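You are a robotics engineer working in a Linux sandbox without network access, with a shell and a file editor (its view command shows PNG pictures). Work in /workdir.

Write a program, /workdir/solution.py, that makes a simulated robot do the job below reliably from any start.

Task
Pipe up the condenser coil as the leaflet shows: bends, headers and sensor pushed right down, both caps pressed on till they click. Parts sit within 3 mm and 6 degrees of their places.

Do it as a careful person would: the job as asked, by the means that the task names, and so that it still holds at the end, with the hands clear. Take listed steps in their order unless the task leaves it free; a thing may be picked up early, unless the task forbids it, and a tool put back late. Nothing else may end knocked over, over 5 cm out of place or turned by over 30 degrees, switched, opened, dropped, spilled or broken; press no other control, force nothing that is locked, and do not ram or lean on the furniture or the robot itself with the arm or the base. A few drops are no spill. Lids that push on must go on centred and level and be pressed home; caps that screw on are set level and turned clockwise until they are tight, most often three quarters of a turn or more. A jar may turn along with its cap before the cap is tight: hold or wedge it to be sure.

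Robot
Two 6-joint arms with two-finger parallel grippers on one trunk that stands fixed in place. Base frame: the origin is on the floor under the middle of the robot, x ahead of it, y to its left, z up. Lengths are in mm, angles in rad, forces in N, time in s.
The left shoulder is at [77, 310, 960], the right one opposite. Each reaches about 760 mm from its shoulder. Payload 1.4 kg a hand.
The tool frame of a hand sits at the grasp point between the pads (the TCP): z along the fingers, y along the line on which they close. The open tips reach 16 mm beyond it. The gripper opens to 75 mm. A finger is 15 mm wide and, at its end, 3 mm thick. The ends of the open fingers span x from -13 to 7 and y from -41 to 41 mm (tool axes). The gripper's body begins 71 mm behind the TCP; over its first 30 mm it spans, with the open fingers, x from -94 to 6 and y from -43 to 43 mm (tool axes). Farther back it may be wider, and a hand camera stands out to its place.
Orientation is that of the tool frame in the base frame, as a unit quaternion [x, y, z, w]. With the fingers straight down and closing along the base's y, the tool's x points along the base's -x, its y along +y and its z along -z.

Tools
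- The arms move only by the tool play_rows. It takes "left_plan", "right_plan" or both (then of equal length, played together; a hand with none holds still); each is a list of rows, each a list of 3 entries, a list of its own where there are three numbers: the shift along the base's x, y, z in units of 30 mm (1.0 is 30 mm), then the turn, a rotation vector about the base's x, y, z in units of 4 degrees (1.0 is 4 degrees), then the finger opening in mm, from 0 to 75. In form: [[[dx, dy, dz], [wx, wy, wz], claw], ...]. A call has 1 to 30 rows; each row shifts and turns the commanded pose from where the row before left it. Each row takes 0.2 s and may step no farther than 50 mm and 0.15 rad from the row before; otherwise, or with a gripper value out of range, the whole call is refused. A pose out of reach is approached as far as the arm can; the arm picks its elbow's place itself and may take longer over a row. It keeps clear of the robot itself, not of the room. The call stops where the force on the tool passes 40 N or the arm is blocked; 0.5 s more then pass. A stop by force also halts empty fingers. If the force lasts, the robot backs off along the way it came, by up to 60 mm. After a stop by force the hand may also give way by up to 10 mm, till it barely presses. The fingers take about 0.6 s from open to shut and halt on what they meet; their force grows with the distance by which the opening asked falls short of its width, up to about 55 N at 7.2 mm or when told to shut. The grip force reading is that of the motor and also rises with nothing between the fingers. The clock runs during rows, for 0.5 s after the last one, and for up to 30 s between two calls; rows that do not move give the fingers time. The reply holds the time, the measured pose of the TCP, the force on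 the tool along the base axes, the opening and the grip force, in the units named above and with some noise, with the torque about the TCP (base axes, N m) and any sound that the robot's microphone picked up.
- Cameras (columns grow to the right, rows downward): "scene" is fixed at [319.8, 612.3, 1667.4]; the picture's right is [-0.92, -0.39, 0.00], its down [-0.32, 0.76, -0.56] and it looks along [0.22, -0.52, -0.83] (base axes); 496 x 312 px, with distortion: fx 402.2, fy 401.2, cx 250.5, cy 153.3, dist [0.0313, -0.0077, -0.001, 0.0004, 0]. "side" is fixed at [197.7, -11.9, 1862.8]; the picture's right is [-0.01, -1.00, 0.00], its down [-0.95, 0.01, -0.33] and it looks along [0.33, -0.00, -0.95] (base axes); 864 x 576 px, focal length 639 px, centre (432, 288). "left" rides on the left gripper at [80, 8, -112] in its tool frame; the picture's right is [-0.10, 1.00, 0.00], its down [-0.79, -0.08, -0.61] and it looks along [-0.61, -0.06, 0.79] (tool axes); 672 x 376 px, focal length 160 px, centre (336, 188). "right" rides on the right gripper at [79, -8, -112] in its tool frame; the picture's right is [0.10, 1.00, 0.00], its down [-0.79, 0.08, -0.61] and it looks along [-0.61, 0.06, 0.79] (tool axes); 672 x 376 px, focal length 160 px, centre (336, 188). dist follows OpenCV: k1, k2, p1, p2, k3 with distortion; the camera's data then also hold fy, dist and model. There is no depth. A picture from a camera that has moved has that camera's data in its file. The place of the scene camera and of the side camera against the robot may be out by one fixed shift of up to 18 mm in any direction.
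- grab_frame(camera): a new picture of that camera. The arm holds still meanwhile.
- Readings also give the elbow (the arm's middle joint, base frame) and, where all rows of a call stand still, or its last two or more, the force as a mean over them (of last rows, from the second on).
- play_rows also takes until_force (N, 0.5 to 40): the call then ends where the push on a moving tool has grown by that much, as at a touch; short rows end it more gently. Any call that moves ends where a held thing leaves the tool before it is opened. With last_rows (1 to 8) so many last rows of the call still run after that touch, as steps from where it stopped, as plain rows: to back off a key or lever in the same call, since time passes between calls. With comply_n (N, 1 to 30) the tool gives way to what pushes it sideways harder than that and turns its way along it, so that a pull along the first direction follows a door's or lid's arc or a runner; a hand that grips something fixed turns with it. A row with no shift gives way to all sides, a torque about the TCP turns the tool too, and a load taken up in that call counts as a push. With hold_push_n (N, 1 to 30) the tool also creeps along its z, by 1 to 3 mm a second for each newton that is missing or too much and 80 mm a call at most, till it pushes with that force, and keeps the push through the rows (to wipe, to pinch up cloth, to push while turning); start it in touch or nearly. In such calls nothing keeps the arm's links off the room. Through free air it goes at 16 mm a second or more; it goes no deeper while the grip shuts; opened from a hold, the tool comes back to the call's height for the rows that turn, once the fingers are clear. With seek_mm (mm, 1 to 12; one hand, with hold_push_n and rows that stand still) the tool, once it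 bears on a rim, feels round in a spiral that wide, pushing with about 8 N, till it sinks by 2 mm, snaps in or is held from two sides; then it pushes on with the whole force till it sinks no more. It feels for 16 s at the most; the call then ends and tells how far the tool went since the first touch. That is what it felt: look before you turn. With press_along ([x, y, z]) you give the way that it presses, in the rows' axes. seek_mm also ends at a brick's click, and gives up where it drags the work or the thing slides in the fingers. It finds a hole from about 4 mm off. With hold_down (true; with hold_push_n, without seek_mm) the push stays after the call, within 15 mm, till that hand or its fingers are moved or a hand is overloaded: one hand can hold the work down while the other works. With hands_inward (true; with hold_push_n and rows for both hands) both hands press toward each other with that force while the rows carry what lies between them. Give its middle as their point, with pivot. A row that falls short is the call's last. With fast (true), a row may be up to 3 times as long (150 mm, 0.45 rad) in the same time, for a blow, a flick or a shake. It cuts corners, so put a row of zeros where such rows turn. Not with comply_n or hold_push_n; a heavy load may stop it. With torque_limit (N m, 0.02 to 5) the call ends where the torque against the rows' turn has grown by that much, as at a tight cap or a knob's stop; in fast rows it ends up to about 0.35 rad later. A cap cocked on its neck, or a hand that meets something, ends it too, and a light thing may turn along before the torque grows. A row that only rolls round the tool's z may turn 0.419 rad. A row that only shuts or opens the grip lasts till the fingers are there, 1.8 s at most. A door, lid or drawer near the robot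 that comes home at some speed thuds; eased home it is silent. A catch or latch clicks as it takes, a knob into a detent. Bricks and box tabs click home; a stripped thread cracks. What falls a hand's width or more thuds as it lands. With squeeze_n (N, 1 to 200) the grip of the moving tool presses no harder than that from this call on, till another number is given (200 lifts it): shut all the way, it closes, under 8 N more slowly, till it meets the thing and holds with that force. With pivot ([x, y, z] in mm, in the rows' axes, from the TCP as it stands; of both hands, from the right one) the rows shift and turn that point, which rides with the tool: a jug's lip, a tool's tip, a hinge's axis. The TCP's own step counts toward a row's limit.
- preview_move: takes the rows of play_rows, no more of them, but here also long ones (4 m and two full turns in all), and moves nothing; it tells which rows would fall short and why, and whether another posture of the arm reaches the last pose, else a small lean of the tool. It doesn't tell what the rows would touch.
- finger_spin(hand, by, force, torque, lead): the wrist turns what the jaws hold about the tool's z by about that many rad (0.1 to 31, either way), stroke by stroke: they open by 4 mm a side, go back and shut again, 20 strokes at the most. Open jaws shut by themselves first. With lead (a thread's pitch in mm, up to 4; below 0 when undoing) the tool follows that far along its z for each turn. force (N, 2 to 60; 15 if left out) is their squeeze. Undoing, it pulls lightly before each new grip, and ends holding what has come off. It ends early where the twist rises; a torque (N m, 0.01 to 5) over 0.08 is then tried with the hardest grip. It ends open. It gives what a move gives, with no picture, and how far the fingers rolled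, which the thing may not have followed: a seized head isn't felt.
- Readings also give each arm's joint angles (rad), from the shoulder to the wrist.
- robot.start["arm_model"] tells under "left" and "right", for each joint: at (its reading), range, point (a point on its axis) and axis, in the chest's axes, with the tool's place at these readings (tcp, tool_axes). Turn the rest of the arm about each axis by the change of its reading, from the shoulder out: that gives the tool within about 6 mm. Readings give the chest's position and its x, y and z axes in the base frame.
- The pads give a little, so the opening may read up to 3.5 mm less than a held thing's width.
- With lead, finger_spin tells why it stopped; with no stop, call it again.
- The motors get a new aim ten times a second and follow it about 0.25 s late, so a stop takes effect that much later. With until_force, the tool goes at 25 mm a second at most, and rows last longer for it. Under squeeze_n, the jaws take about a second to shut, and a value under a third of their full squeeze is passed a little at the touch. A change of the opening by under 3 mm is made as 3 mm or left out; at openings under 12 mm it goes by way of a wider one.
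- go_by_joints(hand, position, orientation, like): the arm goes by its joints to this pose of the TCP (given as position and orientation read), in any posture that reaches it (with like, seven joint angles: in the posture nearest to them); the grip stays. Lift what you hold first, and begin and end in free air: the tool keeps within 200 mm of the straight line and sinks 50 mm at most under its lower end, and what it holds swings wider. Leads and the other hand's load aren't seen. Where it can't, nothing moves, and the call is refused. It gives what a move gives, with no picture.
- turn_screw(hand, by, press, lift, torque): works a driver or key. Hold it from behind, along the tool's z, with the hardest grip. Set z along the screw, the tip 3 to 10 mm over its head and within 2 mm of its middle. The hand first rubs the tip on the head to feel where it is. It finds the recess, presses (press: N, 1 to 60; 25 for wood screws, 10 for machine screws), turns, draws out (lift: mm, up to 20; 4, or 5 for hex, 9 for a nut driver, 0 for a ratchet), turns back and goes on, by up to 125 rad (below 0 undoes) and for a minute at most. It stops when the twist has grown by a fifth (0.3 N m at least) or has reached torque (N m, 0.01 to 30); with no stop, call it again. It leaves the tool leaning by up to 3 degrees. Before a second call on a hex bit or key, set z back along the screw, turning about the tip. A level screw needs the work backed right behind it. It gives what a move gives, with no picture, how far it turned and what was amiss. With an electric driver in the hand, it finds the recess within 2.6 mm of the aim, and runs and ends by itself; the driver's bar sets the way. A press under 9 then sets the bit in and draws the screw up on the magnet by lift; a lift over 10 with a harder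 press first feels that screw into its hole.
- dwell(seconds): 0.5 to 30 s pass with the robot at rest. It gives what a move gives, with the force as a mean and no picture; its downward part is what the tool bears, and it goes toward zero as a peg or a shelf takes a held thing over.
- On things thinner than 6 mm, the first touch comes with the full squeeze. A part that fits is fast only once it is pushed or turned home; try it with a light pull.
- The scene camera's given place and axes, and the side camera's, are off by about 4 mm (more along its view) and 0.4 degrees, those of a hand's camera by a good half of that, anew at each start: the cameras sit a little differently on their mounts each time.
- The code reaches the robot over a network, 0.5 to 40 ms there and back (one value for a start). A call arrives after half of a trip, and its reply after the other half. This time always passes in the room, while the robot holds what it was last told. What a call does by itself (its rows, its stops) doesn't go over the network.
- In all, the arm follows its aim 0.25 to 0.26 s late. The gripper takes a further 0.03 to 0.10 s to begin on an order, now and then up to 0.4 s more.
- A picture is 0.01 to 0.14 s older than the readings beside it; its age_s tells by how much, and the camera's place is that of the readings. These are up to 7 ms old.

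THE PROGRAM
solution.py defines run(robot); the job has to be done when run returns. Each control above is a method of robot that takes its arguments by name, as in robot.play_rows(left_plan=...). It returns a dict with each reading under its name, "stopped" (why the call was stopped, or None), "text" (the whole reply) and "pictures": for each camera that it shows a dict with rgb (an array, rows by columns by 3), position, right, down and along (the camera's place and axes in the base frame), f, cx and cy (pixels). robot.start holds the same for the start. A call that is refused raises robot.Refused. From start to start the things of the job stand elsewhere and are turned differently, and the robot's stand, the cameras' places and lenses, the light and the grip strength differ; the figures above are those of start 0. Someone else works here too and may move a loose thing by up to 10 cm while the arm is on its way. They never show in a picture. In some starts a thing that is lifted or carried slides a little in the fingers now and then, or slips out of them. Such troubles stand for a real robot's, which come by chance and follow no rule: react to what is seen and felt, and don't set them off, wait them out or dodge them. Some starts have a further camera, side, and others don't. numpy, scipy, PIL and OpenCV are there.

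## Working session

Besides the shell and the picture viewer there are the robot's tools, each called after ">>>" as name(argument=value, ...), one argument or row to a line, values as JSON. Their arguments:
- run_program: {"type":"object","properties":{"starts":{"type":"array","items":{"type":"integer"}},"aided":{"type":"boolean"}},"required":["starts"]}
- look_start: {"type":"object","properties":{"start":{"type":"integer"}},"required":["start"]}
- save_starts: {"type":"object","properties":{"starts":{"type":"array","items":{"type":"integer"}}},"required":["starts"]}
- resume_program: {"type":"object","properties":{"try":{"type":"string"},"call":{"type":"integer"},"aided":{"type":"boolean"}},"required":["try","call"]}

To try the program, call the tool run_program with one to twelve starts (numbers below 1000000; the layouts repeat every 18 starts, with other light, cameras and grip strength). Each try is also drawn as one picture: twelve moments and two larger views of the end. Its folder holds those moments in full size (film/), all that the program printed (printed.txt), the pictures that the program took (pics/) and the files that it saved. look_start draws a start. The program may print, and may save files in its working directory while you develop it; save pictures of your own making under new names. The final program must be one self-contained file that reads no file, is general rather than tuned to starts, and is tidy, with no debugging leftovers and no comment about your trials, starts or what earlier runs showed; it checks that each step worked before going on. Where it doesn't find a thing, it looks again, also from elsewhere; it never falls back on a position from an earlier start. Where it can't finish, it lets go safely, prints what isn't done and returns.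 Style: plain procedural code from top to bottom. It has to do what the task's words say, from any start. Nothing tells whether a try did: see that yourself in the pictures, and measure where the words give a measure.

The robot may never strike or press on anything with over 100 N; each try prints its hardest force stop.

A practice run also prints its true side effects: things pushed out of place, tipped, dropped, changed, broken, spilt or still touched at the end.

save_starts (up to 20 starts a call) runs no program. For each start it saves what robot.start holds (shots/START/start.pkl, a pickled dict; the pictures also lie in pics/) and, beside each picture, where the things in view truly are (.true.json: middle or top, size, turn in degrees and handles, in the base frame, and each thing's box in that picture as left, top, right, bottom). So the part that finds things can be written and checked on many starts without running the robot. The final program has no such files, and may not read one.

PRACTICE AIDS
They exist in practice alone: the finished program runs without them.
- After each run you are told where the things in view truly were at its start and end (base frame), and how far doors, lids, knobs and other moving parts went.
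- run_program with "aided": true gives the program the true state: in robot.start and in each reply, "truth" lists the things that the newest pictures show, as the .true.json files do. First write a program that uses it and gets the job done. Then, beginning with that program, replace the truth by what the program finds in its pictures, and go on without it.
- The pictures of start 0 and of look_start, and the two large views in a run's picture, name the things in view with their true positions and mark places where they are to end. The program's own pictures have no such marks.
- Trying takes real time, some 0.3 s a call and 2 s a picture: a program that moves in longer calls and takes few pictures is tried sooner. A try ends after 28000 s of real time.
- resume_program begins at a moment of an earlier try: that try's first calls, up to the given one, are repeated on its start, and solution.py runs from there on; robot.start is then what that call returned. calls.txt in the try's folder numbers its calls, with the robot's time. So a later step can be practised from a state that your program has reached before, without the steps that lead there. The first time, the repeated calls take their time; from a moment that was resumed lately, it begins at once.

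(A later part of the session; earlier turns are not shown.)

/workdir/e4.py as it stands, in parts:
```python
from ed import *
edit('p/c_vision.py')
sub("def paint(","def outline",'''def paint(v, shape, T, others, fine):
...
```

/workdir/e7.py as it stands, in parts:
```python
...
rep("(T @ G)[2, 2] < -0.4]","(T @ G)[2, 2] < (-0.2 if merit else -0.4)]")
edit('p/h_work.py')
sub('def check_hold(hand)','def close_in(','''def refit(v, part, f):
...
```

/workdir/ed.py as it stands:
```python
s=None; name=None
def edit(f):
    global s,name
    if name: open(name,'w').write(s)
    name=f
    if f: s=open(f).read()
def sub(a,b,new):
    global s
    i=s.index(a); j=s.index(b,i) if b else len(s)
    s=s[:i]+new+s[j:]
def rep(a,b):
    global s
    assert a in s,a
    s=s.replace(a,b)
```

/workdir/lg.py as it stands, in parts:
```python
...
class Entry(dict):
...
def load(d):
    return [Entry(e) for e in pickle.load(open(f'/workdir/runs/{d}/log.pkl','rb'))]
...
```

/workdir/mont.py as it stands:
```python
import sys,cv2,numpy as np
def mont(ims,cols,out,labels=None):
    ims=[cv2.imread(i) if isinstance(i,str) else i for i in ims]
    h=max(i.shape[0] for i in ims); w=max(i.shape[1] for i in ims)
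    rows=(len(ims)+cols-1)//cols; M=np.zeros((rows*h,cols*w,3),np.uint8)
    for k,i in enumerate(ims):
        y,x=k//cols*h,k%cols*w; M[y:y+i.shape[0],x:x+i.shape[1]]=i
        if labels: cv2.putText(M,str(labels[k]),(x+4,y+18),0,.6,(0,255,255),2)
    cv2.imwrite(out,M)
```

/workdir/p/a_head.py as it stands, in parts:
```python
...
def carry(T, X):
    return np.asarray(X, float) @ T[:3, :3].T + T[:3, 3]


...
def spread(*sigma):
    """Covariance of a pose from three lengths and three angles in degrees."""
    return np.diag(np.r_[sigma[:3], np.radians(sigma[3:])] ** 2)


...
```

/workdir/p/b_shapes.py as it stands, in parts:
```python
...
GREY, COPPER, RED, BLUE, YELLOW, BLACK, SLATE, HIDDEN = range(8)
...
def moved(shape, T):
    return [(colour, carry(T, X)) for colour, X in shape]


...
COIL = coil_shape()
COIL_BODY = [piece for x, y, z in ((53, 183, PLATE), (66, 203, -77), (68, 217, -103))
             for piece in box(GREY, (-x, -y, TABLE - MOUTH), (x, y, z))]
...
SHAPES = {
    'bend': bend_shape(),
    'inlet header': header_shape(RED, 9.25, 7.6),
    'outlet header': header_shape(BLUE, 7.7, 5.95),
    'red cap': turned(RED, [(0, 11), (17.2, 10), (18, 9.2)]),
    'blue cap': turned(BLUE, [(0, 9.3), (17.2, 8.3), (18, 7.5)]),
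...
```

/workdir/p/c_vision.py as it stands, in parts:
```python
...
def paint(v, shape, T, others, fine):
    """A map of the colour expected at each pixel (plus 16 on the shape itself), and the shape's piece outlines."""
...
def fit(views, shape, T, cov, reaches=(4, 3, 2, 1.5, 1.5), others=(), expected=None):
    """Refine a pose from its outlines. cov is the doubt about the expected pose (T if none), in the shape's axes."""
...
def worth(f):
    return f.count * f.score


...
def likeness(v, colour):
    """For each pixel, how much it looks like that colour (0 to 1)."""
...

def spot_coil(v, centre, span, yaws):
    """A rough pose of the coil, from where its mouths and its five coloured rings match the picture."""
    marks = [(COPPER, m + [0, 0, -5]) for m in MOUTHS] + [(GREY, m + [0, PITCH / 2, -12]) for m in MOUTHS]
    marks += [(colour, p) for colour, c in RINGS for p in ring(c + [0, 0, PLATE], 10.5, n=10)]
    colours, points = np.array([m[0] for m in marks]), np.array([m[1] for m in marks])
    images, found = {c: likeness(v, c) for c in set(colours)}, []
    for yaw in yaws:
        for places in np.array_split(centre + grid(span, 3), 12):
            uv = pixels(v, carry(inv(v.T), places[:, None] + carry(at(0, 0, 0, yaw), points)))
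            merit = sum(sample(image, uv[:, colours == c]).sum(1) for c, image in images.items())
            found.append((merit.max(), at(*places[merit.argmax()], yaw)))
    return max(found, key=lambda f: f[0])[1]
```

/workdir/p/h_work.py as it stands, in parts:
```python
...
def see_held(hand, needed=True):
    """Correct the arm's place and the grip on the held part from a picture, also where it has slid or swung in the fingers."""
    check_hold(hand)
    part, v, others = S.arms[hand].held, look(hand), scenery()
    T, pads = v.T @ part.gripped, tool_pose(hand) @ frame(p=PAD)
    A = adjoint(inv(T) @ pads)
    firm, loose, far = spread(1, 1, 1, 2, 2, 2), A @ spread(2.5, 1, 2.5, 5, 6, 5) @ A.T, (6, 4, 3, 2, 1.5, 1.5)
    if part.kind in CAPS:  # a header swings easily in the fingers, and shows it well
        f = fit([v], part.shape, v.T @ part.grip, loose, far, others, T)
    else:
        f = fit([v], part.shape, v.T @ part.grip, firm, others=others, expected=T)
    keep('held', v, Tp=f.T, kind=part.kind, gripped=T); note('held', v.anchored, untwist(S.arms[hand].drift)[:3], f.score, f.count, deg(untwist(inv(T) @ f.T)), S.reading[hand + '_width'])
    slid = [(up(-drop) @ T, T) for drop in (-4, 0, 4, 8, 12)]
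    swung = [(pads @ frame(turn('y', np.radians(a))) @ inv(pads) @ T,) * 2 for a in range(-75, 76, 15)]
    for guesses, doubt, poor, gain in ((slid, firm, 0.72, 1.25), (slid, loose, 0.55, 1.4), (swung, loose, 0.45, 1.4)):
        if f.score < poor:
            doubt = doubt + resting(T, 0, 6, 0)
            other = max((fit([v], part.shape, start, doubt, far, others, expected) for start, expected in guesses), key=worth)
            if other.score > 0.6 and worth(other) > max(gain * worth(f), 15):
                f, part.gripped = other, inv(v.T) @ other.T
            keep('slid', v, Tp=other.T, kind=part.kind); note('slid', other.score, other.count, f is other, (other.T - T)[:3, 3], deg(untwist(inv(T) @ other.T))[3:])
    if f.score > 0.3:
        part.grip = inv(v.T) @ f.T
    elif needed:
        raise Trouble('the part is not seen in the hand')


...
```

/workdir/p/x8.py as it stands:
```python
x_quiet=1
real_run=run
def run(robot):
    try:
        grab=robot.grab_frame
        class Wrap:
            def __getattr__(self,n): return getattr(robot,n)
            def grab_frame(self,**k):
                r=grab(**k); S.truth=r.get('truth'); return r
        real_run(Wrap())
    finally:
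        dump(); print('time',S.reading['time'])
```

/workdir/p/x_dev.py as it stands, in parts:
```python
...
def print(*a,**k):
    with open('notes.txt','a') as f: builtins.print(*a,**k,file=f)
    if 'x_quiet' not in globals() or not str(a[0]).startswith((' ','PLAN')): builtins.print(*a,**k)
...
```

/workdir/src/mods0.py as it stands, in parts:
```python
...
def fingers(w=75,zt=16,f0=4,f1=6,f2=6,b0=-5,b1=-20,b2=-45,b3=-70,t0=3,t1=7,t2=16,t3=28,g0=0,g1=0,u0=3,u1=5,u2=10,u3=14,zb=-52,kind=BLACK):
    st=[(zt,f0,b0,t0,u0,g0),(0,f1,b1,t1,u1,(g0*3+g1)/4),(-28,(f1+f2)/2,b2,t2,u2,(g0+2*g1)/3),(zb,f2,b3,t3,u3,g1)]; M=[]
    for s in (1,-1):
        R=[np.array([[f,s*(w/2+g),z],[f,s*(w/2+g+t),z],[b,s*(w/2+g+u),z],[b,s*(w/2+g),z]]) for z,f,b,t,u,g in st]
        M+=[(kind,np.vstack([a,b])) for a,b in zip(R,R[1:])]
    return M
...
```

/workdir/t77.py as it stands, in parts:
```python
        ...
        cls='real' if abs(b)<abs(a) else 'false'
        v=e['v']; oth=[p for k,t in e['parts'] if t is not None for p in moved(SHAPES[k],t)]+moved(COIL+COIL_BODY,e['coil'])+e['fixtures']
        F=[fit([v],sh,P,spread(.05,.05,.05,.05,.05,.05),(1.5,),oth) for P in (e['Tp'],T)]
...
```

```bash
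cd /workdir; sed -i "s/e\['fixtures'\]/e.get('fixtures',[])/" t77.py; python3 t77.py
```

```text
false bend 034_start237 1239 0 0.3 -5.7 0.58 0.75 2.89 61 0.11 31 0.99
false bend 034_start237 1588 2 -0.0 5.6 0.48 0.87 4.18 63 0.42 0 -1
false bend 034_start238 447 0 0.4 -5.4 0.62 0.68 2.1 124 0.12 33 0.76
false bend 034_start238 517 0 0.9 -6.3 0.38 0.75 7.71 62 0.03 41 0.89
false bend 034_start238 614 0 -0.9 2.8 0.56 0.63 1.41 0 -1 2 0.65
false bend 034_start238 800 0 -1.0 -6.5 0.64 0.74 1.69 7 0.03 4 0.5
false bend 034_start241 512 0 0.6 -5.2 0.53 0.62 2.02 115 0.06 29 0.66
false bend 034_start241 661 0 -1.1 -7.2 0.57 0.73 1.65 4 0.0 7 0.5
false bend 034_start241 694 0 0.1 -6.7 0.56 0.67 1.55 6 0.08 2 0.72
false bend 034_start243 494 0 0.5 -4.8 0.5 0.62 1.88 99 0.11 23 0.89
false bend 034_start243 780 0 0.1 -4.7 0.59 0.74 1.45 11 0.63 0 -1
false bend 034_start245 488 0 0.7 -7.8 0.37 0.6 4.48 165 0.05 45 0.75
false bend 034_start245 550 0 0.4 -7.8 0.55 0.73 2.22 78 0.08 46 0.96
false bend 034_start245 625 0 -0.4 -8.3 0.69 0.79 1.7 22 0.12 3 0.58
false bend 034_start248 593 0 0.2 -4.5 0.57 0.71 1.93 97 0.08 31 0.75
false bend 035_start254 708 0 1.0 -8.6 0.57 0.59 1.69 108 0.05 46 0.93
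false bend 035_start254 708 1 1.0 -7.9 0.57 0.55 1.51 97 0.06 45 0.94
false bend 035_start254 712 0 -0.1 -7.6 0.48 0.65 3.07 100 0.09 38 0.88
false bend 035_start254 783 0 -0.1 -5.5 0.63 0.72 1.73 95 0.23 34 0.68
false bend 035_start255 618 0 0.4 -5.7 0.5 0.71 3.23 55 0.09 32 0.95
false bend 035_start255 1026 0 0.9 -5.7 0.64 0.78 1.37 71 0.21 25 0.97
false bend 035_start256 555 0 -0.2 -6.3 0.59 0.7 1.18 37 0.31 2 0.32
false bend 035_start256 733 0 -0.3 -5.0 0.66 0.69 1.18 9 0.1 9 0.75
false bend 035_start260 702 0 0.2 -7.1 0.65 0.73 1.3 132 0.13 51 0.96
false bend 035_start261 521 0 0.6 -5.5 0.6 0.72 2.25 66 0.06 37 0.57
false bend 035_start261 587 0 -0.7 -6.3 0.56 0.66 1.5 15 0.25 1 0.94
false bend 035_start265 509 0 -0.0 -2.9 0.63 0.67 1.16 49 0.2 15 0.65
false bend 035_start266 575 0 0.3 -4.5 0.54 0.62 1.54 107 0.11 24 0.79
false bend 035_start266 637 0 1.2 -6.7 0.63 0.72 1.22 110 0.28 45 0.99
false bend 035_start266 708 0 0.2 -4.6 0.55 0.68 1.64 11 0.19 1 0.69
false bend 043_start254 515 0 0.8 -6.8 0.52 0.66 2.63 97 0.04 36 0.94
false bend 043_start270 493 0 1.5 -2.0 0.61 0.69 1.73 65 0.14 18 0.59
false bend 043_start270 648 0 -1.0 5.2 0.62 0.68 1.5 0 -1 7 0.83
false bend 043_start271 559 0 1.2 -8.8 0.61 0.84 1.49 62 0.2 16 0.61
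false bend 043_start271 564 0 0.4 -9.7 0.47 0.66 1.63 14 0.27 5 0.6
false bend 043_start271 689 0 0.7 -5.5 0.6 0.68 1.18 76 0.09 66 0.43
false bend 043_start271 726 0 -6.2 -9.0 0.53 0.73 1.53 0 -1 18 0.56
false bend 043_start271 848 0 -0.3 -8.5 0.62 0.71 1.33 81 0.11 11 0.63
false bend 043_start275 488 0 0.5 -6.4 0.44 0.69 3.92 93 0.15 26 0.97
false bend 043_start275 560 0 0.6 -6.7 0.58 0.72 2.06 127 0.11 42 0.96
false bend 043_start277 569 0 0.6 -5.8 0.65 0.69 2.0 125 0.11 29 0.79
false bend 043_start277 650 0 0.2 -8.2 0.59 0.8 1.62 150 0.11 57 0.89
false bend 043_start277 710 0 -0.4 -6.5 0.56 0.72 1.78 64 0.08 2 0.68
false bend 043_start277 725 0 -1.1 -6.3 0.36 0.59 3.16 6 0.15 0 -1
false bend 043_start280 546 0 0.2 -7.7 0.67 0.66 1.28 162 0.09 46 0.72
false bend 043_start280 633 0 -1.0 -6.1 0.54 0.58 1.28 9 0.0 3 0.7
false bend 043_start280 633 1 -1.0 -5.5 0.54 0.56 1.21 9 0.0 6 0.7
false bend 045_start260 505 0 0.1 -7.0 0.66 0.75 1.3 129 0.15 47 0.96
false bend 045_start260 589 0 -1.5 -5.6 0.53 0.6 1.44 9 0.32 5 0.86
false bend 045_start277 581 0 1.2 -4.8 0.54 0.66 2.21 117 0.15 26 0.61
false bend 045_start277 685 0 0.7 -6.2 0.51 0.72 1.81 127 0.15 47 0.88
false bend 045_start277 753 0 -0.2 -5.5 0.53 0.61 1.32 62 0.14 16 0.98
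false bend 045_start277 772 0 -1.2 -5.1 0.45 0.64 2.05 7 0.32 4 0.85
false bend 045_start291 548 0 1.7 -5.8 0.44 0.81 3.87 69 0.12 32 0.99
false bend 045_start291 627 0 0.1 -6.7 0.5 0.77 2.87 99 0.08 36 0.66
false bend 045_start291 694 0 0.1 -6.3 0.73 0.83 1.23 6 0.59 9 0.65
false bend 045_start292 497 0 0.3 -7.2 0.56 0.63 2.01 146 0.05 45 0.59
false bend 045_start292 670 0 0.3 -4.1 0.65 0.65 1.23 9 0.12 0 -1
false bend 045_start292 816 0 -0.5 2.8 0.56 0.6 1.19 3 0.26 1 0.34
false bend 045_start293 547 0 1.3 -4.6 0.46 0.68 3.94 107 0.17 29 0.97
false bend 045_start293 622 0 0.6 -8.3 0.66 0.66 1.31 181 0.13 44 0.96
false bend 045_start293 701 0 -1.3 -6.3 0.42 0.59 1.9 6 0.42 1 0.73
false bend 045_start296 522 0 1.6 -6.0 0.45 0.64 2.94 127 0.15 32 0.91
false bend 045_start296 657 0 0.8 -4.3 0.62 0.75 1.24 48 0.33 1 0.81
false bend 045_start300 432 0 1.2 -5.9 0.37 0.67 4.74 144 0.06 43 0.7
false bend 045_start300 508 0 1.1 -7.0 0.6 0.58 1.3 152 0.04 48 0.7
false bend 045_start300 722 0 -1.0 4.5 0.54 0.62 1.39 1 0.69 6 0.63
false bend 045_start302 559 0 0.4 -5.5 0.63 0.69 1.73 123 0.14 36 0.7
false bend 047_start291 633 0 0.8 -5.8 0.53 0.74 2.27 101 0.15 40 0.66
false bend 047_start296 514 0 1.3 -7.0 0.6 0.72 1.52 77 0.15 35 0.95
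false bend 047_start296 661 0 0.1 -5.0 0.62 0.76 1.47 6 0.81 1 0.8
false bend 047_start310 582 0 -0.3 -6.0 0.55 0.72 2.14 13 0.05 2 0.56
false bend 047_start313 501 0 1.3 -4.6 0.48 0.68 3.43 138 0.13 33 0.55
false bend 047_start313 623 0 0.2 -8.7 0.54 0.74 1.63 112 0.13 87 0.74
false bend 047_start313 950 0 0.2 -7.1 0.65 0.77 1.36 89 0.08 0 -1
false bend 047_start317 598 0 1.1 -5.2 0.4 0.7 4.69 145 0.16 41 0.65
false bend 047_start317 679 0 1.1 -6.8 0.56 0.73 1.74 93 0.14 46 0.93
false bend 047_start317 757 1 -0.8 -6.5 0.56 0.57 1.33 12 0.12 3 0.54
false bend 047_start317 906 0 -0.5 -5.3 0.68 0.74 1.33 8 0.5 0 -1
false bend 047_start320 773 0 -0.5 -6.3 0.56 0.71 1.97 11 0.1 2 0.68
false bend 047_start320 884 0 0.4 -5.9 0.68 0.73 1.22 70 0.2 22 0.78
false bend 047_start320 907 0 -1.2 -6.8 0.59 0.78 1.73 6 0.38 1 0.84
false bend 047_start320 940 0 -0.6 -5.5 0.66 0.82 1.73 4 0.52 0 -1
real bend 034_start237 1366 0 3.8 1.1 0.66 0.75 1.37 30 0.94 14 0.42
real bend 034_start237 1601 2 5.3 -0.1 0.3 0.84 7.12 115 0.94 313 0.15
real bend 034_start241 668 0 -7.7 -0.1 0.51 0.61 1.55 66 0.84 81 0.09
real bend 034_start241 702 0 -7.1 0.3 0.57 0.69 1.69 90 0.62 76 0.12
real bend 034_start243 670 0 5.1 0.9 0.61 0.85 1.94 55 0.97 95 0.19
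real bend 034_start243 743 0 4.5 0.4 0.66 0.7 1.21 42 0.97 24 0.34
real bend 034_start249 1110 1 -2.3 0.3 0.41 0.73 3.21 107 0.87 76 0.53
real bend 035_start254 163 0 8.2 0.4 0.53 0.55 1.2 47 0.98 0 -1
real bend 035_start256 686 0 13.7 0.8 0.29 0.79 6.1 147 0.99 182 0.17
real bend 035_start261 634 0 3.7 1.0 0.59 0.87 2.1 33 0.97 51 0.36
real bend 035_start261 788 0 5.4 0.8 0.55 0.71 1.76 53 0.98 85 0.43
real bend 043_start260 541 0 2.2 -0.8 0.38 0.56 1.99 22 0.76 12 0.86
real bend 043_start271 815 0 -8.1 0.4 0.52 0.66 1.54 135 0.94 102 0.2
real bend 043_start271 856 0 -7.8 0.7 0.6 0.69 1.24 73 0.84 91 0.15
real bend 043_start282 547 0 5.4 2.6 0.55 0.61 1.18 18 0.88 11 0.73
real bend 043_start282 779 0 -4.7 0.4 0.69 0.72 1.34 22 0.88 55 0.15
real bend 045_start260 110 0 6.7 0.9 0.27 0.9 11.45 298 1.0 345 0.44
real bend 045_start291 876 0 5.4 0.9 0.55 0.8 2.09 59 0.98 72 0.35
real bend 045_start296 648 0 5.9 1.4 0.56 0.75 2.0 47 0.99 18 0.35
real bend 045_start296 717 0 12.1 -0.0 0.37 0.86 4.35 132 0.98 319 0.35
real bend 045_start296 878 0 2.4 -0.8 0.51 0.74 2.1 37 0.98 65 0.43
real bend 047_start260 551 0 7.7 0.9 0.59 0.8 2.03 76 1.0 31 0.67
real bend 047_start291 914 0 6.7 1.0 0.61 0.86 1.95 69 1.0 94 0.42
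real bend 047_start310 600 0 -6.8 -0.9 0.58 0.67 1.31 25 0.81 61 0.12
real bend 047_start310 796 0 5.9 0.7 0.63 0.83 1.88 63 0.98 9 0.79
real bend 047_start320 915 0 -5.8 0.5 0.62 0.68 1.24 77 0.62 71 0.2
```

```bash
cd /workdir; cat > /tmp/e.py <<'EOF'
exec(open('ed.py').read())
edit('p/c_vision.py')
rep('''def spot_coil(''','''def vacated(v, shape, old, new, others):
    """How surely the picture has bare background where a shape would show at its old pose but not at the new one (0 to 1)."""
    before, after = (paint(v, shape, T, others, 1)[0] for T in (old, new))
    bright, left = v.rgb.mean(2), (before >= 16) & (after == 0)
    return ((bright > 0.55 * np.median(bright)) * likeness(v, GREY))[left].sum() / (left.sum() + 6)


def spot_coil(''')
edit('p/h_work.py')
rep('''            if other.score > 0.6 and worth(other) > max(gain * worth(f), 15):
''','''            shadow = part.kind == 'bend' and f.score > 0.33 and vacated(v, part.shape, f.T, other.T, others) < 0.5
            if other.score > 0.6 and worth(other) > max(gain * worth(f), 15) and not shadow:
''')
rep('''    """Correct the arm's place and the grip on the held part from a picture, also where it has slid or swung in the fingers."""
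''','''    """Correct the arm's place and the grip on the held part from a picture, also where it has slid or swung in the fingers.

    The fingers' shadow on a bend can look like its top edge, so a bend has slid only if it has left bare background.
    """
''')
edit(None)
EOF
python3 /tmp/e.py && ./mk.sh x_dev.py x8.py; cat > t78.py <<'EOF'
from lg import *
import builtins; print=builtins.print
R=pickle.load(open('v/held.pkl','rb')); out={}
for x in R:
    if not x['slid'] or x['e']['kind']!='bend': continue
    e=Entry(x['e']); kind=e['kind']; sh=SHAPES[kind]
    err=lambda T:(carry(T,x['mid'])-x['true'])
    for n,T in enumerate(x['slid']):
        a,b=np.linalg.norm(err(e['Tp'])),np.linalg.norm(err(T))
        v=e['v']; oth=[p for k,t in e['parts'] if t is not None for p in moved(SHAPES[k],t)]+moved(COIL+COIL_BODY,e['coil'])+e.get('fixtures',[])
        F=[fit([v],sh,P,spread(.05,.05,.05,.05,.05,.05),(1.5,),oth) for P in (e['Tp'],T)]
        ratio=worth(F[1])/max(worth(F[0]),1)
        if F[1].score<0.58 or ratio<1.22: continue
        cls='better' if b<a-1 else 'worse' if b>a+1 else 'same'
        s=vacated(v,sh,e['Tp'],T,oth)
        out.setdefault(cls,[]).append((round(float(s),2),round(a,1),round(b,1),round(F[0].score,2)))
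for c,o in out.items(): print(c,len(o),'accepted',sum(x[0]>=.5 for x in o)); print([tuple(map(float,x)) for x in sorted(o) if c!='worse' or x[0]>.3])
EOF
python3 t78.py
```

```text
worse 74 accepted 0
[(0.38, 1.0, 5.7, 0.48), (0.4, 0.3, 5.1, 0.62), (0.41, 1.5, 5.1, 0.59)]
better 26 accepted 26
[(0.58, 5.8, 0.9, 0.62), (0.59, 7.1, 0.9, 0.57), (0.65, 7.4, 3.4, 0.58), (0.69, 5.0, 1.3, 0.69), (0.71, 5.9, 3.8, 0.49), (0.73, 3.3, 1.3, 0.65), (0.76, 3.8, 2.0, 0.57), (0.77, 7.7, 0.7, 0.51), (0.77, 8.0, 1.8, 0.6), (0.78, 2.3, 1.2, 0.67), (0.78, 4.1, 1.7, 0.66), (0.8, 2.0, 0.9, 0.44), (0.82, 3.8, 1.6, 0.59), (0.83, 4.6, 3.5, 0.41), (0.87, 5.2, 1.8, 0.61), (0.88, 5.4, 1.5, 0.55), (0.88, 6.0, 1.6, 0.56), (0.89, 5.4, 1.0, 0.55), (0.9, 5.3, 0.6, 0.3), (0.9, 5.9, 0.8, 0.63), (0.9, 8.5, 1.9, 0.52), (0.92, 7.4, 2.3, 0.61), (0.92, 8.7, 3.6, 0.59), (0.93, 12.2, 1.0, 0.37), (0.95, 13.7, 1.8, 0.29), (0.98, 6.8, 1.0, 0.27)]
same 14 accepted 6
[(0.0, 0.7, 1.4, 0.49), (0.0, 1.2, 1.2, 0.53), (0.07, 6.3, 7.2, 0.56), (0.12, 1.5, 1.4, 0.58), (0.13, 1.5, 2.0, 0.61), (0.34, 2.4, 1.4, 0.47), (0.38, 0.9, 0.9, 0.65), (0.48, 2.1, 1.4, 0.67), (0.52, 0.9, 0.6, 0.56), (0.53, 1.1, 1.1, 0.64), (0.7, 2.1, 1.1, 0.61), (0.79, 2.3, 1.7, 0.65), (0.79, 2.9, 2.6, 0.6), (0.85, 3.9, 3.8, 0.51)]
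```

```bash
cd /workdir; cat > t79.py <<'EOF'
from lg import *
import builtins; print=builtins.print
R=pickle.load(open('v/held.pkl','rb')); sel=[]
for x in R:
    e=x['e']; a=carry(e['Tp'],x['mid'])-x['true']
    if x['run']>='043' and (np.hypot(*a[:2])>2.8 or abs(a[2])>3.5 and e['kind']!='bend') and e['Tp'][2,3]>830 and np.linalg.norm(e['Tp'][:2,3]-e['coil'][:2,3])<190:
        print(x['run'],e['kind'],round(e['time']),a,round(e['Tp'][2,3]),[ (carry(T,x['mid'])-x['true']).round(1) for T in x['slid']]); sel.append(x)
print(len([x for x in R if x['run']>='043']))
EOF
python3 t79.py
```

```text
043_start254 bend 895 [-2.93 -0.89  1.15] 866 []
043_start254 bend 910 [-2.88 -1.1   0.55] 843 [array([-2.6, -0.9,  0.2])]
043_start280 inlet header 959 [ 8.16 -1.88  7.31] 982 []
043_start280 outlet header 1088 [-1.95 -2.26  1.84] 843 []
043_start282 bend 542 [-3.21  2.58  4.22] 899 [array([-2.5,  1.9,  2.2]), array([-2.3,  1.9,  1.9])]
043_start282 bend 547 [-3.07  0.81  5.43] 870 [array([-2.5,  0.6,  2.6])]
043_start282 bend 574 [-3.08  1.16 -2.66] 839 []
045_start260 bend 275 [ 2.91 -0.28  0.27] 861 []
045_start260 bend 289 [ 3.56 -0.86  0.48] 846 []
045_start260 bend 293 [ 2.9  -0.74  0.49] 843 []
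045_start260 inlet header 1516 [-6.08  1.09  1.26] 1115 []
045_start260 outlet header 1734 [ -7.12  -5.02 -15.77] 891 []
045_start260 red cap 1850 [ 2.79 -1.26  0.24] 923 []
045_start277 outlet header 1292 [3.1  6.62 2.38] 899 []
045_start277 outlet header 1298 [3.72 7.34 3.13] 874 []
045_start277 red cap 1421 [ 3.25 -1.61  0.03] 989 []
045_start277 red cap 1426 [ 2.75 -1.67  0.21] 953 []
045_start277 red cap 1431 [ 3.12 -1.08 -0.29] 946 []
045_start277 red cap 1445 [ 3.13 -1.31 -0.18] 923 []
045_start291 red cap 1150 [-0.45  0.18 -4.1 ] 989 []
045_start296 bend 352 [ 2.87 -0.44  0.1 ] 844 []
045_start296 bend 819 [ 2.42 -1.63  0.58] 844 []
045_start296 bend 878 [2.68 1.61 2.4 ] 896 [array([ 3.1,  2. , -0.8])]
045_start296 bend 891 [ 3.18  2.16 -0.55] 868 []
045_start296 bend 903 [ 3.01  1.25 -0.27] 859 [array([ 3. ,  1.2, -0.3])]
045_start296 bend 918 [ 2.86  1.18 -0.7 ] 842 [array([ 2.8,  1.1, -3.6])]
045_start296 inlet header 1429 [4.95 1.24 0.74] 902 [array([4.9, 1.3, 0.7])]
045_start296 inlet header 1434 [7.83 0.79 2.38] 874 []
045_start296 inlet header 1447 [4.71 2.31 0.96] 863 [array([4.7, 2.4, 0.9])]
045_start296 inlet header 1462 [3.74 0.81 0.22] 842 [array([ 2.5,  1.7, -0.2])]
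047_start260 bend 551 [-3.35  2.09  7.73] 901 [array([-3. ,  1.8,  0.9])]
047_start260 bend 560 [-2.66  0.95  0.77] 860 [array([-2.7,  1. ,  0.8])]
047_start291 bend 914 [-2.62 -1.64  6.74] 902 [array([-1.7, -1. ,  1. ])]
047_start296 bend 775 [ 2.76 -1.23  1.06] 902 []
047_start296 bend 785 [ 2.02 -1.98  0.69] 861 [array([ 2.3, -2.1, -3.3])]
047_start296 bend 800 [ 2.46 -1.62  0.26] 843 [array([ 2.3, -1.4, -4.2])]
047_start296 sensor 1372 [ 2.39  1.49 -0.12] 904 []
047_start296 sensor 1377 [ 2.24  2.06 -0.43] 876 []
047_start296 sensor 1382 [ 2.95  1.64 -0.09] 865 [array([ 2.9,  1.6, -0.1])]
047_start296 sensor 1396 [2.8  1.21 0.08] 846 []
047_start296 sensor 1416 [3.11 1.39 0.2 ] 836 []
047_start310 bend 375 [2.84 0.26 0.8 ] 844 []
047_start310 bend 558 [ 2.44 -1.69 -0.54] 903 []
047_start310 bend 568 [ 2.75 -1.4  -1.26] 862 []
047_start310 bend 600 [ 2.72 -0.82 -6.78] 860 [array([ 3.1, -1. , -0.9])]
047_start310 red cap 1102 [ 3.07 -1.42 -0.19] 978 []
047_start310 red cap 1107 [ 3.02 -1.1   0.49] 949 [array([ 3.3, -1.2,  0.2])]
047_start310 red cap 1116 [ 3.45 -1.44  0.26] 942 []
047_start310 red cap 1137 [ 2.68 -0.95 -0.39] 924 []
047_start310 sensor 1365 [-2.42 -1.81  0.5 ] 848 []
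1726
```

>>> run_program(
  starts=[418,419,421,424,426,428,432,435,422,427],
)

```text
start 418: the program ran to its end; ended at 1480 s after 485 calls; force stops 0; side effects: none; picture: runs/051_start418/film.png
truly, at the start (base frame, mm): copper coil bend middle [501.0, 285.0, 766.0], turned 0.0 degrees; copper coil bend middle [501.0, 243.0, 766.0], turned 0.0 degrees; copper coil bend middle [501.0, 201.0, 766.0], turned 0.0 degrees; copper coil bend middle [501.0, 159.0, 766.0], turned 0.0 degrees; copper coil bend middle [501.0, 117.0, 766.0], turned 0.0 degrees; copper coil bend middle [501.0, 75.0, 766.0], turned 0.0 degrees; copper coil bend middle [501.0, 33.0, 766.0], turned 0.0 degrees; copper coil bend middle [501.0, -9.0, 766.0], turned 0.0 degrees; copper coil bend middle [501.0, -51.0, 766.0], turned 0.0 degrees; copper coil bend middle [503.0, -181.0, 761.0], turned -30.0 degrees; inlet header middle [740.0, 392.0, 793.0], turned 6.0 degrees; outlet header middle [656.0, -160.0, 793.0], turned -8.0 degrees; yellow coil sensor middle [535.0, -276.0, 767.0], turned -15.0 degrees; red header cap middle [428.0, 318.0, 749.0], turned -30.0 degrees; blue header cap middle [757.0, -277.0, 749.0], turned -136.0 degrees; bend holder block middle [501.0, 96.0, 747.0], turned -90.0 degrees
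truly, at the end (base frame, mm): copper coil bend middle [688.0, 186.0, 862.0], turned 90.0 degrees; copper coil bend middle [688.0, 34.0, 862.0], turned 90.0 degrees; copper coil bend middle [655.0, 167.0, 862.0], turned 90.0 degrees; copper coil bend middle [655.0, 15.0, 862.0], turned 90.0 degrees; copper coil bend middle [622.0, 186.0, 862.0], turned 89.0 degrees; copper coil bend middle [639.0, 233.0, 862.0], turned -30.0 degrees; copper coil bend middle [672.0, 119.0, 862.0], turned 30.0 degrees; copper coil bend middle [639.0, 81.0, 862.0], turned -30.0 degrees; copper coil bend middle [671.0, -33.0, 862.0], turned 30.0 degrees; copper coil bend middle [622.0, 33.0, 862.0], turned -90.0 degrees; inlet header middle [688.0, 167.0, 889.0], turned 90.0 degrees; outlet header middle [622.0, 52.0, 889.0], turned 90.0 degrees; yellow coil sensor middle [685.0, -67.0, 862.0], turned 15.0 degrees; red header cap middle [688.0, 167.0, 931.0], turned -61.0 degrees; blue header cap middle [622.0, 52.0, 931.0], turned -129.0 degrees; sensor holder block middle [620.0, -245.0, 747.0], turned -90.0 degrees
all parts are seated
time 1480.2

start 419: the program ran to its end; ended at 1643 s after 532 calls; force stops 0; side effects: none; picture: runs/051_start419/film.png
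truly, at the start (base frame, mm): copper coil bend middle [471.0, 221.0, 766.0], turned 2.0 degrees; copper coil bend middle [473.0, 179.0, 766.0], turned 2.0 degrees; copper coil bend middle [475.0, 137.0, 766.0], turned 2.0 degrees; copper coil bend middle [476.0, 95.0, 766.0], turned 2.0 degrees; copper coil bend middle [478.0, 54.0, 766.0], turned 2.0 degrees; copper coil bend middle [480.0, 12.0, 766.0], turned 2.0 degrees; copper coil bend middle [482.0, -30.0, 766.0], turned 2.0 degrees; copper coil bend middle [484.0, -72.0, 766.0], turned 2.0 degrees; copper coil bend middle [485.0, -114.0, 766.0], turned 2.0 degrees; copper coil bend middle [487.0, -156.0, 766.0], turned 2.0 degrees; inlet header middle [611.0, 305.0, 793.0], turned 12.0 degrees; outlet header middle [614.0, -259.0, 793.0], turned 2.0 degrees; yellow coil sensor middle [456.0, -242.0, 767.0], turned 98.0 degrees; red header cap middle [782.0, 357.0, 749.0], turned 95.0 degrees; blue header cap middle [770.0, -311.0, 749.0], turned -45.0 degrees
truly, at the end (base frame, mm): copper coil bend middle [688.0, 86.0, 862.0], turned -90.0 degrees; copper coil bend middle [655.0, 66.0, 862.0], turned 90.0 degrees; copper coil bend middle [622.0, 86.0, 862.0], turned 90.0 degrees; copper coil bend middle [638.0, 133.0, 862.0], turned -29.0 degrees; copper coil bend middle [639.0, -19.0, 862.0], turned -29.0 degrees; copper coil bend middle [671.0, -133.0, 862.0], turned 30.0 degrees; copper coil bend middle [672.0, 19.0, 862.0], turned 30.0 degrees; copper coil bend middle [622.0, -67.0, 862.0], turned -90.0 degrees; copper coil bend middle [655.0, -86.0, 862.0], turned -90.0 degrees; copper coil bend middle [688.0, -67.0, 862.0], turned -89.0 degrees; inlet header middle [688.0, 67.0, 889.0],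 turned -90.0 degrees; outlet header middle [622.0, -48.0, 889.0], turned 90.0 degrees; yellow coil sensor middle [685.0, -167.0, 862.0], turned 128.0 degrees; red header cap middle [688.0, 67.0, 931.0], turned 96.0 degrees; blue header cap middle [622.0, -48.0, 931.0], turned -49.0 degrees; header holder block middle [607.0, 304.0, 747.0], turned -79.0 degrees
all parts are seated
time 1643.2

start 421: the program ran to its end; ended at 1713 s after 545 calls; force stops 0; side effects: none; picture: runs/051_start421/film.png
truly, at the start (base frame, mm): copper coil bend middle [483.0, 156.0, 766.0], turned 5.0 degrees; copper coil bend middle [487.0, 114.0, 766.0], turned 5.0 degrees; copper coil bend middle [490.0, 72.0, 766.0], turned 5.0 degrees; copper coil bend middle [494.0, 30.0, 766.0], turned 5.0 degrees; copper coil bend middle [497.0, -12.0, 766.0], turned 5.0 degrees; copper coil bend middle [501.0, -53.0, 766.0], turned 5.0 degrees; copper coil bend middle [504.0, -95.0, 766.0], turned 5.0 degrees; copper coil bend middle [507.0, -137.0, 766.0], turned 5.0 degrees; copper coil bend middle [511.0, -179.0, 766.0], turned 5.0 degrees; copper coil bend middle [514.0, -221.0, 766.0], turned 5.0 degrees; inlet header middle [599.0, 346.0, 793.0], turned 24.0 degrees; outlet header middle [742.0, -208.0, 793.0], turned -4.0 degrees; yellow coil sensor middle [555.0, -335.0, 767.0], turned 177.0 degrees; red header cap middle [780.0, 398.0, 749.0], turned -163.0 degrees; blue header cap middle [741.0, -276.0, 749.0], turned -52.0 degrees; header holder block middle [599.0, 346.0, 747.0], turned -66.0 degrees
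truly, at the end (base frame, mm): copper coil bend middle [688.0, 136.0, 862.0], turned 90.0 degrees; copper coil bend middle [655.0, 117.0, 862.0], turned 90.0 degrees; copper coil bend middle [622.0, 136.0, 862.0], turned 90.0 degrees; copper coil bend middle [639.0, 183.0, 862.0], turned -31.0 degrees; copper coil bend middle [639.0, 31.0, 862.0], turned -30.0 degrees; copper coil bend middle [671.0, -83.0, 862.0], turned 30.0 degrees; copper coil bend middle [671.0, 69.0, 862.0], turned 30.0 degrees; copper coil bend middle [622.0, -16.0, 862.0], turned -90.0 degrees; copper coil bend middle [655.0, -36.0, 862.0], turned 90.0 degrees; copper coil bend middle [688.0, -17.0, 862.0], turned -90.0 degrees; inlet header middle [688.0, 117.0, 889.0], turned -90.0 degrees; outlet header middle [622.0, 3.0, 889.0], turned -90.0 degrees; yellow coil sensor middle [685.0, -117.0, 862.0], turned -155.0 degrees; red header cap middle [688.0, 117.0, 931.0], turned 174.0 degrees; blue header cap middle [622.0, 3.0, 931.0], turned -7.0 degrees; header holder block middle [595.0, 345.0, 747.0], turned -67.0 degrees
all parts are seated
time 1712.8

start 424: the program ran to its end; ended at 1428 s after 469 calls; force stops 0; side effects: none; picture: runs/051_start424/film.png
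truly, at the start (base frame, mm): copper coil bend middle [506.0, 180.0, 766.0], turned 3.0 degrees; copper coil bend middle [508.0, 138.0, 766.0], turned 3.0 degrees; copper coil bend middle [510.0, 96.0, 766.0], turned 3.0 degrees; copper coil bend middle [512.0, 54.0, 766.0], turned 3.0 degrees; copper coil bend middle [515.0, 12.0, 766.0], turned 3.0 degrees; copper coil bend middle [517.0, -30.0, 766.0], turned 3.0 degrees; copper coil bend middle [519.0, -72.0, 766.0], turned 3.0 degrees; copper coil bend middle [521.0, -114.0, 766.0], turned 3.0 degrees; copper coil bend middle [523.0, -156.0, 766.0], turned 3.0 degrees; copper coil bend middle [525.0, -197.0, 766.0], turned 3.0 degrees; inlet header middle [655.0, 273.0, 793.0], turned -7.0 degrees; outlet header middle [718.0, -252.0, 793.0], turned 2.0 degrees; yellow coil sensor middle [458.0, -277.0, 767.0], turned 98.0 degrees; red header cap middle [516.0, 331.0, 749.0], turned 67.0 degrees; blue header cap middle [562.0, -337.0, 749.0], turned 71.0 degrees
truly, at the end (base frame, mm): copper coil bend middle [688.0, 85.0, 862.0], turned 90.0 degrees; copper coil bend middle [655.0, 67.0, 862.0], turned 90.0 degrees; copper coil bend middle [622.0, 86.0, 862.0], turned 90.0 degrees; copper coil bend middle [638.0, 133.0, 862.0], turned -30.0 degrees; copper coil bend middle [639.0, -19.0, 862.0], turned -30.0 degrees; copper coil bend middle [671.0, -133.0, 862.0], turned 30.0 degrees; copper coil bend middle [672.0, 19.0, 862.0], turned 30.0 degrees; copper coil bend middle [622.0, -67.0, 862.0], turned -90.0 degrees; copper coil bend middle [655.0, -85.0, 862.0], turned -90.0 degrees; copper coil bend middle [688.0, -67.0, 862.0], turned -90.0 degrees; inlet header middle [688.0, 66.0, 889.0],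 turned -90.0 degrees; outlet header middle [622.0, -48.0, 889.0], turned 90.0 degrees; yellow coil sensor middle [685.0, -167.0, 862.0], turned 128.0 degrees; red header cap middle [688.0, 66.0, 931.0], turned 37.0 degrees; blue header cap middle [622.0, -48.0, 931.0], turned 87.0 degrees; sensor holder block middle [620.0, -345.0, 747.0], turned -90.0 degrees
all parts are seated
time 1428.2

start 426: the program ran to its end; ended at 1454 s after 472 calls; force stops 0; side effects: none; picture: runs/051_start426/film.png
truly, at the start (base frame, mm): copper coil bend middle [357.0, 200.0, 761.0], turned -110.0 degrees; copper coil bend middle [475.0, 197.0, 766.0], turned 0.0 degrees; copper coil bend middle [475.0, 155.0, 766.0], turned 0.0 degrees; copper coil bend middle [475.0, 113.0, 766.0], turned 0.0 degrees; copper coil bend middle [475.0, 71.0, 766.0], turned 0.0 degrees; copper coil bend middle [475.0, 29.0, 766.0], turned 0.0 degrees; copper coil bend middle [475.0, -13.0, 766.0], turned 0.0 degrees; copper coil bend middle [475.0, -55.0, 766.0], turned 0.0 degrees; copper coil bend middle [475.0, -97.0, 766.0], turned 0.0 degrees; copper coil bend middle [475.0, -248.0, 761.0], turned -28.0 degrees; inlet header middle [644.0, 346.0, 793.0], turned -26.0 degrees; outlet header middle [637.0, -224.0, 793.0], turned -2.0 degrees; yellow coil sensor middle [640.0, -319.0, 767.0], turned 88.0 degrees; red header cap middle [506.0, 346.0, 749.0], turned 167.0 degrees; blue header cap middle [787.0, -323.0, 749.0], turned 49.0 degrees
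truly, at the end (base frame, mm): copper coil bend middle [638.0, 136.0, 862.0], turned -90.0 degrees; copper coil bend middle [605.0, 116.0, 862.0], turned 90.0 degrees; copper coil bend middle [605.0, -36.0, 862.0], turned 90.0 degrees; copper coil bend middle [572.0, 136.0, 862.0], turned 89.0 degrees; copper coil bend middle [589.0, 183.0, 862.0], turned -30.0 degrees; copper coil bend middle [588.0, 31.0, 862.0], turned -31.0 degrees; copper coil bend middle [621.0, -83.0, 862.0], turned 30.0 degrees; copper coil bend middle [622.0, 69.0, 862.0], turned 30.0 degrees; copper coil bend middle [572.0, -16.0, 862.0], turned -90.0 degrees; copper coil bend middle [638.0, -17.0, 862.0], turned -90.0 degrees; inlet header middle [638.0, 117.0, 889.0], turned -90.0 degrees; outlet header middle [572.0, 2.0, 889.0], turned 90.0 degrees; yellow coil sensor middle [635.0, -117.0, 862.0], turned 115.0 degrees; red header cap middle [638.0, 117.0, 931.0], turned 136.0 degrees; blue header cap middle [572.0, 2.0, 931.0], turned 26.0 degrees; sensor holder block middle [570.0, -295.0, 747.0], turned -90.0 degrees
all parts are seated
time 1454.3

start 428: the program ran to its end; ended at 1681 s after 541 calls; force stops 0; side effects: none; picture: runs/051_start428/film.png
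truly, at the start (base frame, mm): copper coil bend middle [491.0, 319.0, 766.0], turned -2.0 degrees; copper coil bend middle [489.0, 277.0, 766.0], turned -2.0 degrees; copper coil bend middle [488.0, 235.0, 766.0], turned -2.0 degrees; copper coil bend middle [486.0, 193.0, 766.0], turned -2.0 degrees; copper coil bend middle [484.0, 151.0, 766.0], turned -2.0 degrees; copper coil bend middle [482.0, 110.0, 766.0], turned -2.0 degrees; copper coil bend middle [481.0, 68.0, 766.0], turned -2.0 degrees; copper coil bend middle [479.0, 26.0, 766.0], turned -2.0 degrees; copper coil bend middle [477.0, -16.0, 766.0], turned -2.0 degrees; copper coil bend middle [472.0, -112.0, 761.0], turned 176.0 degrees; inlet header middle [678.0, 357.0, 793.0], turned 7.0 degrees; outlet header middle [679.0, -170.0, 793.0], turned -6.0 degrees; yellow coil sensor middle [477.0, -313.0, 767.0], turned -86.0 degrees; red header cap middle [797.0, 432.0, 749.0], turned 105.0 degrees; blue header cap middle [786.0, -268.0, 749.0], turned -160.0 degrees; bend holder block middle [483.0, 131.0, 747.0], turned -92.0 degrees
truly, at the end (base frame, mm): copper coil bend middle [688.0, 186.0, 862.0], turned -91.0 degrees; copper coil bend middle [688.0, 34.0, 862.0], turned -90.0 degrees; copper coil bend middle [655.0, 166.0, 862.0], turned 90.0 degrees; copper coil bend middle [622.0, 186.0, 862.0], turned 90.0 degrees; copper coil bend middle [622.0, 34.0, 862.0], turned 89.0 degrees; copper coil bend middle [639.0, 233.0, 862.0], turned -30.0 degrees; copper coil bend middle [671.0, 119.0, 862.0], turned 31.0 degrees; copper coil bend middle [638.0, 81.0, 862.0], turned -30.0 degrees; copper coil bend middle [672.0, -33.0, 862.0], turned 31.0 degrees; copper coil bend middle [655.0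, 15.0, 862.0], turned 90.0 degrees; inlet header middle [688.0, 167.0, 889.0], turned -90.0 degrees; outlet header middle [622.0, 53.0, 889.0], turned 90.0 degrees; yellow coil sensor middle [685.0, -67.0, 862.0], turned -57.0 degrees; red header cap middle [688.0, 167.0, 931.0], turned 118.0 degrees; blue header cap middle [622.0, 53.0, 931.0], turned -177.0 degrees; bend holder block middle [483.0, 131.0, 747.0], turned -93.0 degrees
all parts are seated
time 1680.9

start 432: the program ran to its end; ended at 1474 s after 470 calls; force stops 0; side effects: none; picture: runs/051_start432/film.png
truly, at the start (base frame, mm): copper coil bend middle [491.0, 237.0, 761.0], turned -173.0 degrees; copper coil bend middle [496.0, 159.0, 766.0], turned -7.0 degrees; copper coil bend middle [491.0, 118.0, 766.0], turned -7.0 degrees; copper coil bend middle [486.0, 76.0, 766.0], turned -7.0 degrees; copper coil bend middle [481.0, 34.0, 766.0], turned -7.0 degrees; copper coil bend middle [475.0, -7.0, 766.0], turned -7.0 degrees; copper coil bend middle [470.0, -49.0, 766.0], turned -7.0 degrees; copper coil bend middle [465.0, -91.0, 766.0], turned -7.0 degrees; copper coil bend middle [460.0, -132.0, 766.0], turned -7.0 degrees; copper coil bend middle [455.0, -174.0, 766.0], turned -7.0 degrees; inlet header middle [676.0, 309.0, 793.0], turned 4.0 degrees; outlet header middle [655.0, -204.0, 793.0], turned 0.0 degrees; yellow coil sensor middle [515.0, -306.0, 767.0], turned -168.0 degrees; red header cap middle [538.0, 388.0, 749.0], turned -148.0 degrees; blue header cap middle [776.0, -257.0, 749.0], turned -102.0 degrees
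truly, at the end (base frame, mm): copper coil bend middle [688.0, 136.0, 862.0], turned -90.0 degrees; copper coil bend middle [655.0, 117.0, 862.0], turned 90.0 degrees; copper coil bend middle [622.0, 136.0, 862.0], turned 90.0 degrees; copper coil bend middle [639.0, 183.0, 862.0], turned -30.0 degrees; copper coil bend middle [638.0, 31.0, 862.0], turned -30.0 degrees; copper coil bend middle [672.0, -83.0, 862.0], turned 30.0 degrees; copper coil bend middle [672.0, 69.0, 862.0], turned 29.0 degrees; copper coil bend middle [622.0, -16.0, 862.0], turned -90.0 degrees; copper coil bend middle [655.0, -35.0, 862.0], turned -90.0 degrees; copper coil bend middle [688.0, -17.0, 862.0], turned -89.0 degrees; inlet header middle [688.0, 116.0, 889.0], turned -90.0 degrees; outlet header middle [622.0, 2.0, 889.0], turned 90.0 degrees; yellow coil sensor middle [685.0, -117.0, 862.0], turned -123.0 degrees; red header cap middle [688.0, 116.0, 931.0], turned -163.0 degrees; blue header cap middle [622.0, 2.0, 931.0], turned -81.0 degrees; sensor holder block middle [620.0, -295.0, 747.0], turned -90.0 degrees
all parts are seated
time 1473.5

start 435: the program ran to its end; ended at 1778 s after 565 calls; force stops 0; side effects: none; picture: runs/051_start435/film.png
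truly, at the start (base frame, mm): copper coil bend middle [482.0, 182.0, 761.0], turned 100.0 degrees; copper coil bend middle [482.0, 87.0, 766.0], turned 3.0 degrees; copper coil bend middle [485.0, 46.0, 766.0], turned 3.0 degrees; copper coil bend middle [487.0, 4.0, 766.0], turned 3.0 degrees; copper coil bend middle [490.0, -38.0, 766.0], turned 3.0 degrees; copper coil bend middle [492.0, -80.0, 766.0], turned 3.0 degrees; copper coil bend middle [495.0, -122.0, 766.0], turned 3.0 degrees; copper coil bend middle [497.0, -164.0, 766.0], turned 3.0 degrees; copper coil bend middle [500.0, -206.0, 766.0], turned 3.0 degrees; copper coil bend middle [502.0, -248.0, 766.0], turned 3.0 degrees; inlet header middle [708.0, 255.0, 793.0], turned -20.0 degrees; outlet header middle [683.0, -265.0, 793.0], turned 9.0 degrees; yellow coil sensor middle [486.0, -394.0, 767.0], turned -92.0 degrees; red header cap middle [561.0, 242.0, 749.0], turned -120.0 degrees; blue header cap middle [765.0, -412.0, 749.0], turned -10.0 degrees; bend holder block middle [491.0, -59.0, 747.0], turned -87.0 degrees
truly, at the end (base frame, mm): copper coil bend middle [688.0, -67.0, 862.0], turned 90.0 degrees; copper coil bend middle [688.0, 86.0, 862.0], turned 90.0 degrees; copper coil bend middle [655.0, 67.0, 862.0], turned 90.0 degrees; copper coil bend middle [622.0, 86.0, 862.0], turned 90.0 degrees; copper coil bend middle [639.0, 134.0, 862.0], turned -30.0 degrees; copper coil bend middle [639.0, -19.0, 862.0], turned -29.0 degrees; copper coil bend middle [672.0, -133.0, 862.0], turned 31.0 degrees; copper coil bend middle [671.0, 19.0, 862.0], turned 30.0 degrees; copper coil bend middle [622.0, -67.0, 862.0], turned -90.0 degrees; copper coil bend middle [655.0, -86.0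, 862.0], turned -90.0 degrees; inlet header middle [688.0, 66.0, 889.0], turned -90.0 degrees; outlet header middle [622.0, -48.0, 889.0], turned 90.0 degrees; yellow coil sensor middle [685.0, -167.0, 862.0], turned -65.0 degrees; red header cap middle [688.0, 66.0, 931.0], turned -164.0 degrees; blue header cap middle [622.0, -48.0, 931.0], turned -29.0 degrees; sensor holder block middle [620.0, -345.0, 747.0], turned -90.0 degrees
all parts are seated
time 1778.4

start 422: the program ran to its end; ended at 1460 s after 465 calls; force stops 0; side effects: none; picture: runs/051_start422/film.png
truly, at the start (base frame, mm): copper coil bend middle [500.0, 173.0, 766.0], turned -4.0 degrees; copper coil bend middle [497.0, 131.0, 766.0], turned -4.0 degrees; copper coil bend middle [494.0, 89.0, 766.0], turned -4.0 degrees; copper coil bend middle [492.0, 47.0, 766.0], turned -4.0 degrees; copper coil bend middle [489.0, 5.0, 766.0], turned -4.0 degrees; copper coil bend middle [486.0, -37.0, 766.0], turned -4.0 degrees; copper coil bend middle [483.0, -79.0, 766.0], turned -4.0 degrees; copper coil bend middle [481.0, -121.0, 766.0], turned -4.0 degrees; copper coil bend middle [478.0, -163.0, 766.0], turned -4.0 degrees; copper coil bend middle [475.0, -204.0, 766.0], turned -4.0 degrees; inlet header middle [774.0, 341.0, 793.0], turned -15.0 degrees; outlet header middle [677.0, -211.0, 793.0], turned -1.0 degrees; yellow coil sensor middle [567.0, -277.0, 767.0], turned 10.0 degrees; red header cap middle [605.0, 312.0, 749.0], turned 125.0 degrees; blue header cap middle [710.0, -333.0, 749.0], turned -111.0 degrees
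truly, at the end (base frame, mm): copper coil bend middle [688.0, 136.0, 862.0], turned 90.0 degrees; copper coil bend middle [655.0, 116.0, 862.0], turned 91.0 degrees; copper coil bend middle [622.0, 136.0, 862.0], turned 89.0 degrees; copper coil bend middle [639.0, 183.0, 862.0], turned -30.0 degrees; copper coil bend middle [639.0, 31.0, 862.0], turned -30.0 degrees; copper coil bend middle [672.0, -83.0, 862.0], turned 30.0 degrees; copper coil bend middle [672.0, 69.0, 862.0], turned 30.0 degrees; copper coil bend middle [622.0, -17.0, 862.0], turned -90.0 degrees; copper coil bend middle [655.0, -35.0, 862.0], turned -90.0 degrees; copper coil bend middle [688.0, -17.0, 862.0], turned -90.0 degrees; inlet header middle [688.0, 117.0, 889.0], turned -90.0 degrees; outlet header middle [622.0, 2.0, 889.0], turned 90.0 degrees; yellow coil sensor middle [685.0, -117.0, 862.0], turned 41.0 degrees; red header cap middle [688.0, 117.0, 931.0], turned 110.0 degrees; blue header cap middle [622.0, 2.0, 931.0], turned -80.0 degrees; sensor holder block middle [620.0, -295.0, 747.0], turned -90.0 degrees
all parts are seated
time 1460.0

start 427: the program ran to its end; ended at 1430 s after 467 calls; force stops 0; side effects: none; picture: runs/051_start427/film.png
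truly, at the start (base frame, mm): copper coil bend middle [493.0, 142.0, 766.0], turned -4.0 degrees; copper coil bend middle [490.0, 100.0, 766.0], turned -4.0 degrees; copper coil bend middle [487.0, 58.0, 766.0], turned -4.0 degrees; copper coil bend middle [483.0, 16.0, 766.0], turned -4.0 degrees; copper coil bend middle [480.0, -26.0, 766.0], turned -4.0 degrees; copper coil bend middle [477.0, -68.0, 766.0], turned -4.0 degrees; copper coil bend middle [473.0, -110.0, 766.0], turned -4.0 degrees; copper coil bend middle [470.0, -151.0, 766.0], turned -4.0 degrees; copper coil bend middle [467.0, -193.0, 766.0], turned -4.0 degrees; copper coil bend middle [565.0, -234.0, 761.0], turned -78.0 degrees; inlet header middle [654.0, 249.0, 793.0], turned -15.0 degrees; outlet header middle [656.0, -303.0, 793.0], turned 0.0 degrees; yellow coil sensor middle [560.0, -363.0, 767.0], turned 70.0 degrees; red header cap middle [577.0, 352.0, 749.0], turned 148.0 degrees; blue header cap middle [725.0, -440.0, 749.0], turned 108.0 degrees
truly, at the end (base frame, mm): copper coil bend middle [688.0, 36.0, 862.0], turned 90.0 degrees; copper coil bend middle [655.0, 17.0, 862.0], turned 90.0 degrees; copper coil bend middle [622.0, 36.0, 862.0], turned 89.0 degrees; copper coil bend middle [638.0, 84.0, 862.0], turned -30.0 degrees; copper coil bend middle [639.0, -69.0, 862.0], turned -30.0 degrees; copper coil bend middle [672.0, -183.0, 862.0], turned 29.0 degrees; copper coil bend middle [672.0, -31.0, 862.0], turned 30.0 degrees; copper coil bend middle [622.0, -117.0, 862.0], turned -90.0 degrees; copper coil bend middle [655.0, -136.0, 862.0], turned -90.0 degrees; copper coil bend middle [688.0, -116.0, 862.0], turned -90.0 degrees; inlet header middle [688.0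, 16.0, 889.0], turned -90.0 degrees; outlet header middle [622.0, -98.0, 889.0], turned 90.0 degrees; yellow coil sensor middle [685.0, -217.0, 862.0], turned 101.0 degrees; red header cap middle [688.0, 16.0, 931.0], turned 103.0 degrees; blue header cap middle [622.0, -98.0, 931.0], turned 92.0 degrees; sensor holder block middle [620.0, -395.0, 747.0], turned -90.0 degrees
all parts are seated
time 1429.7
```

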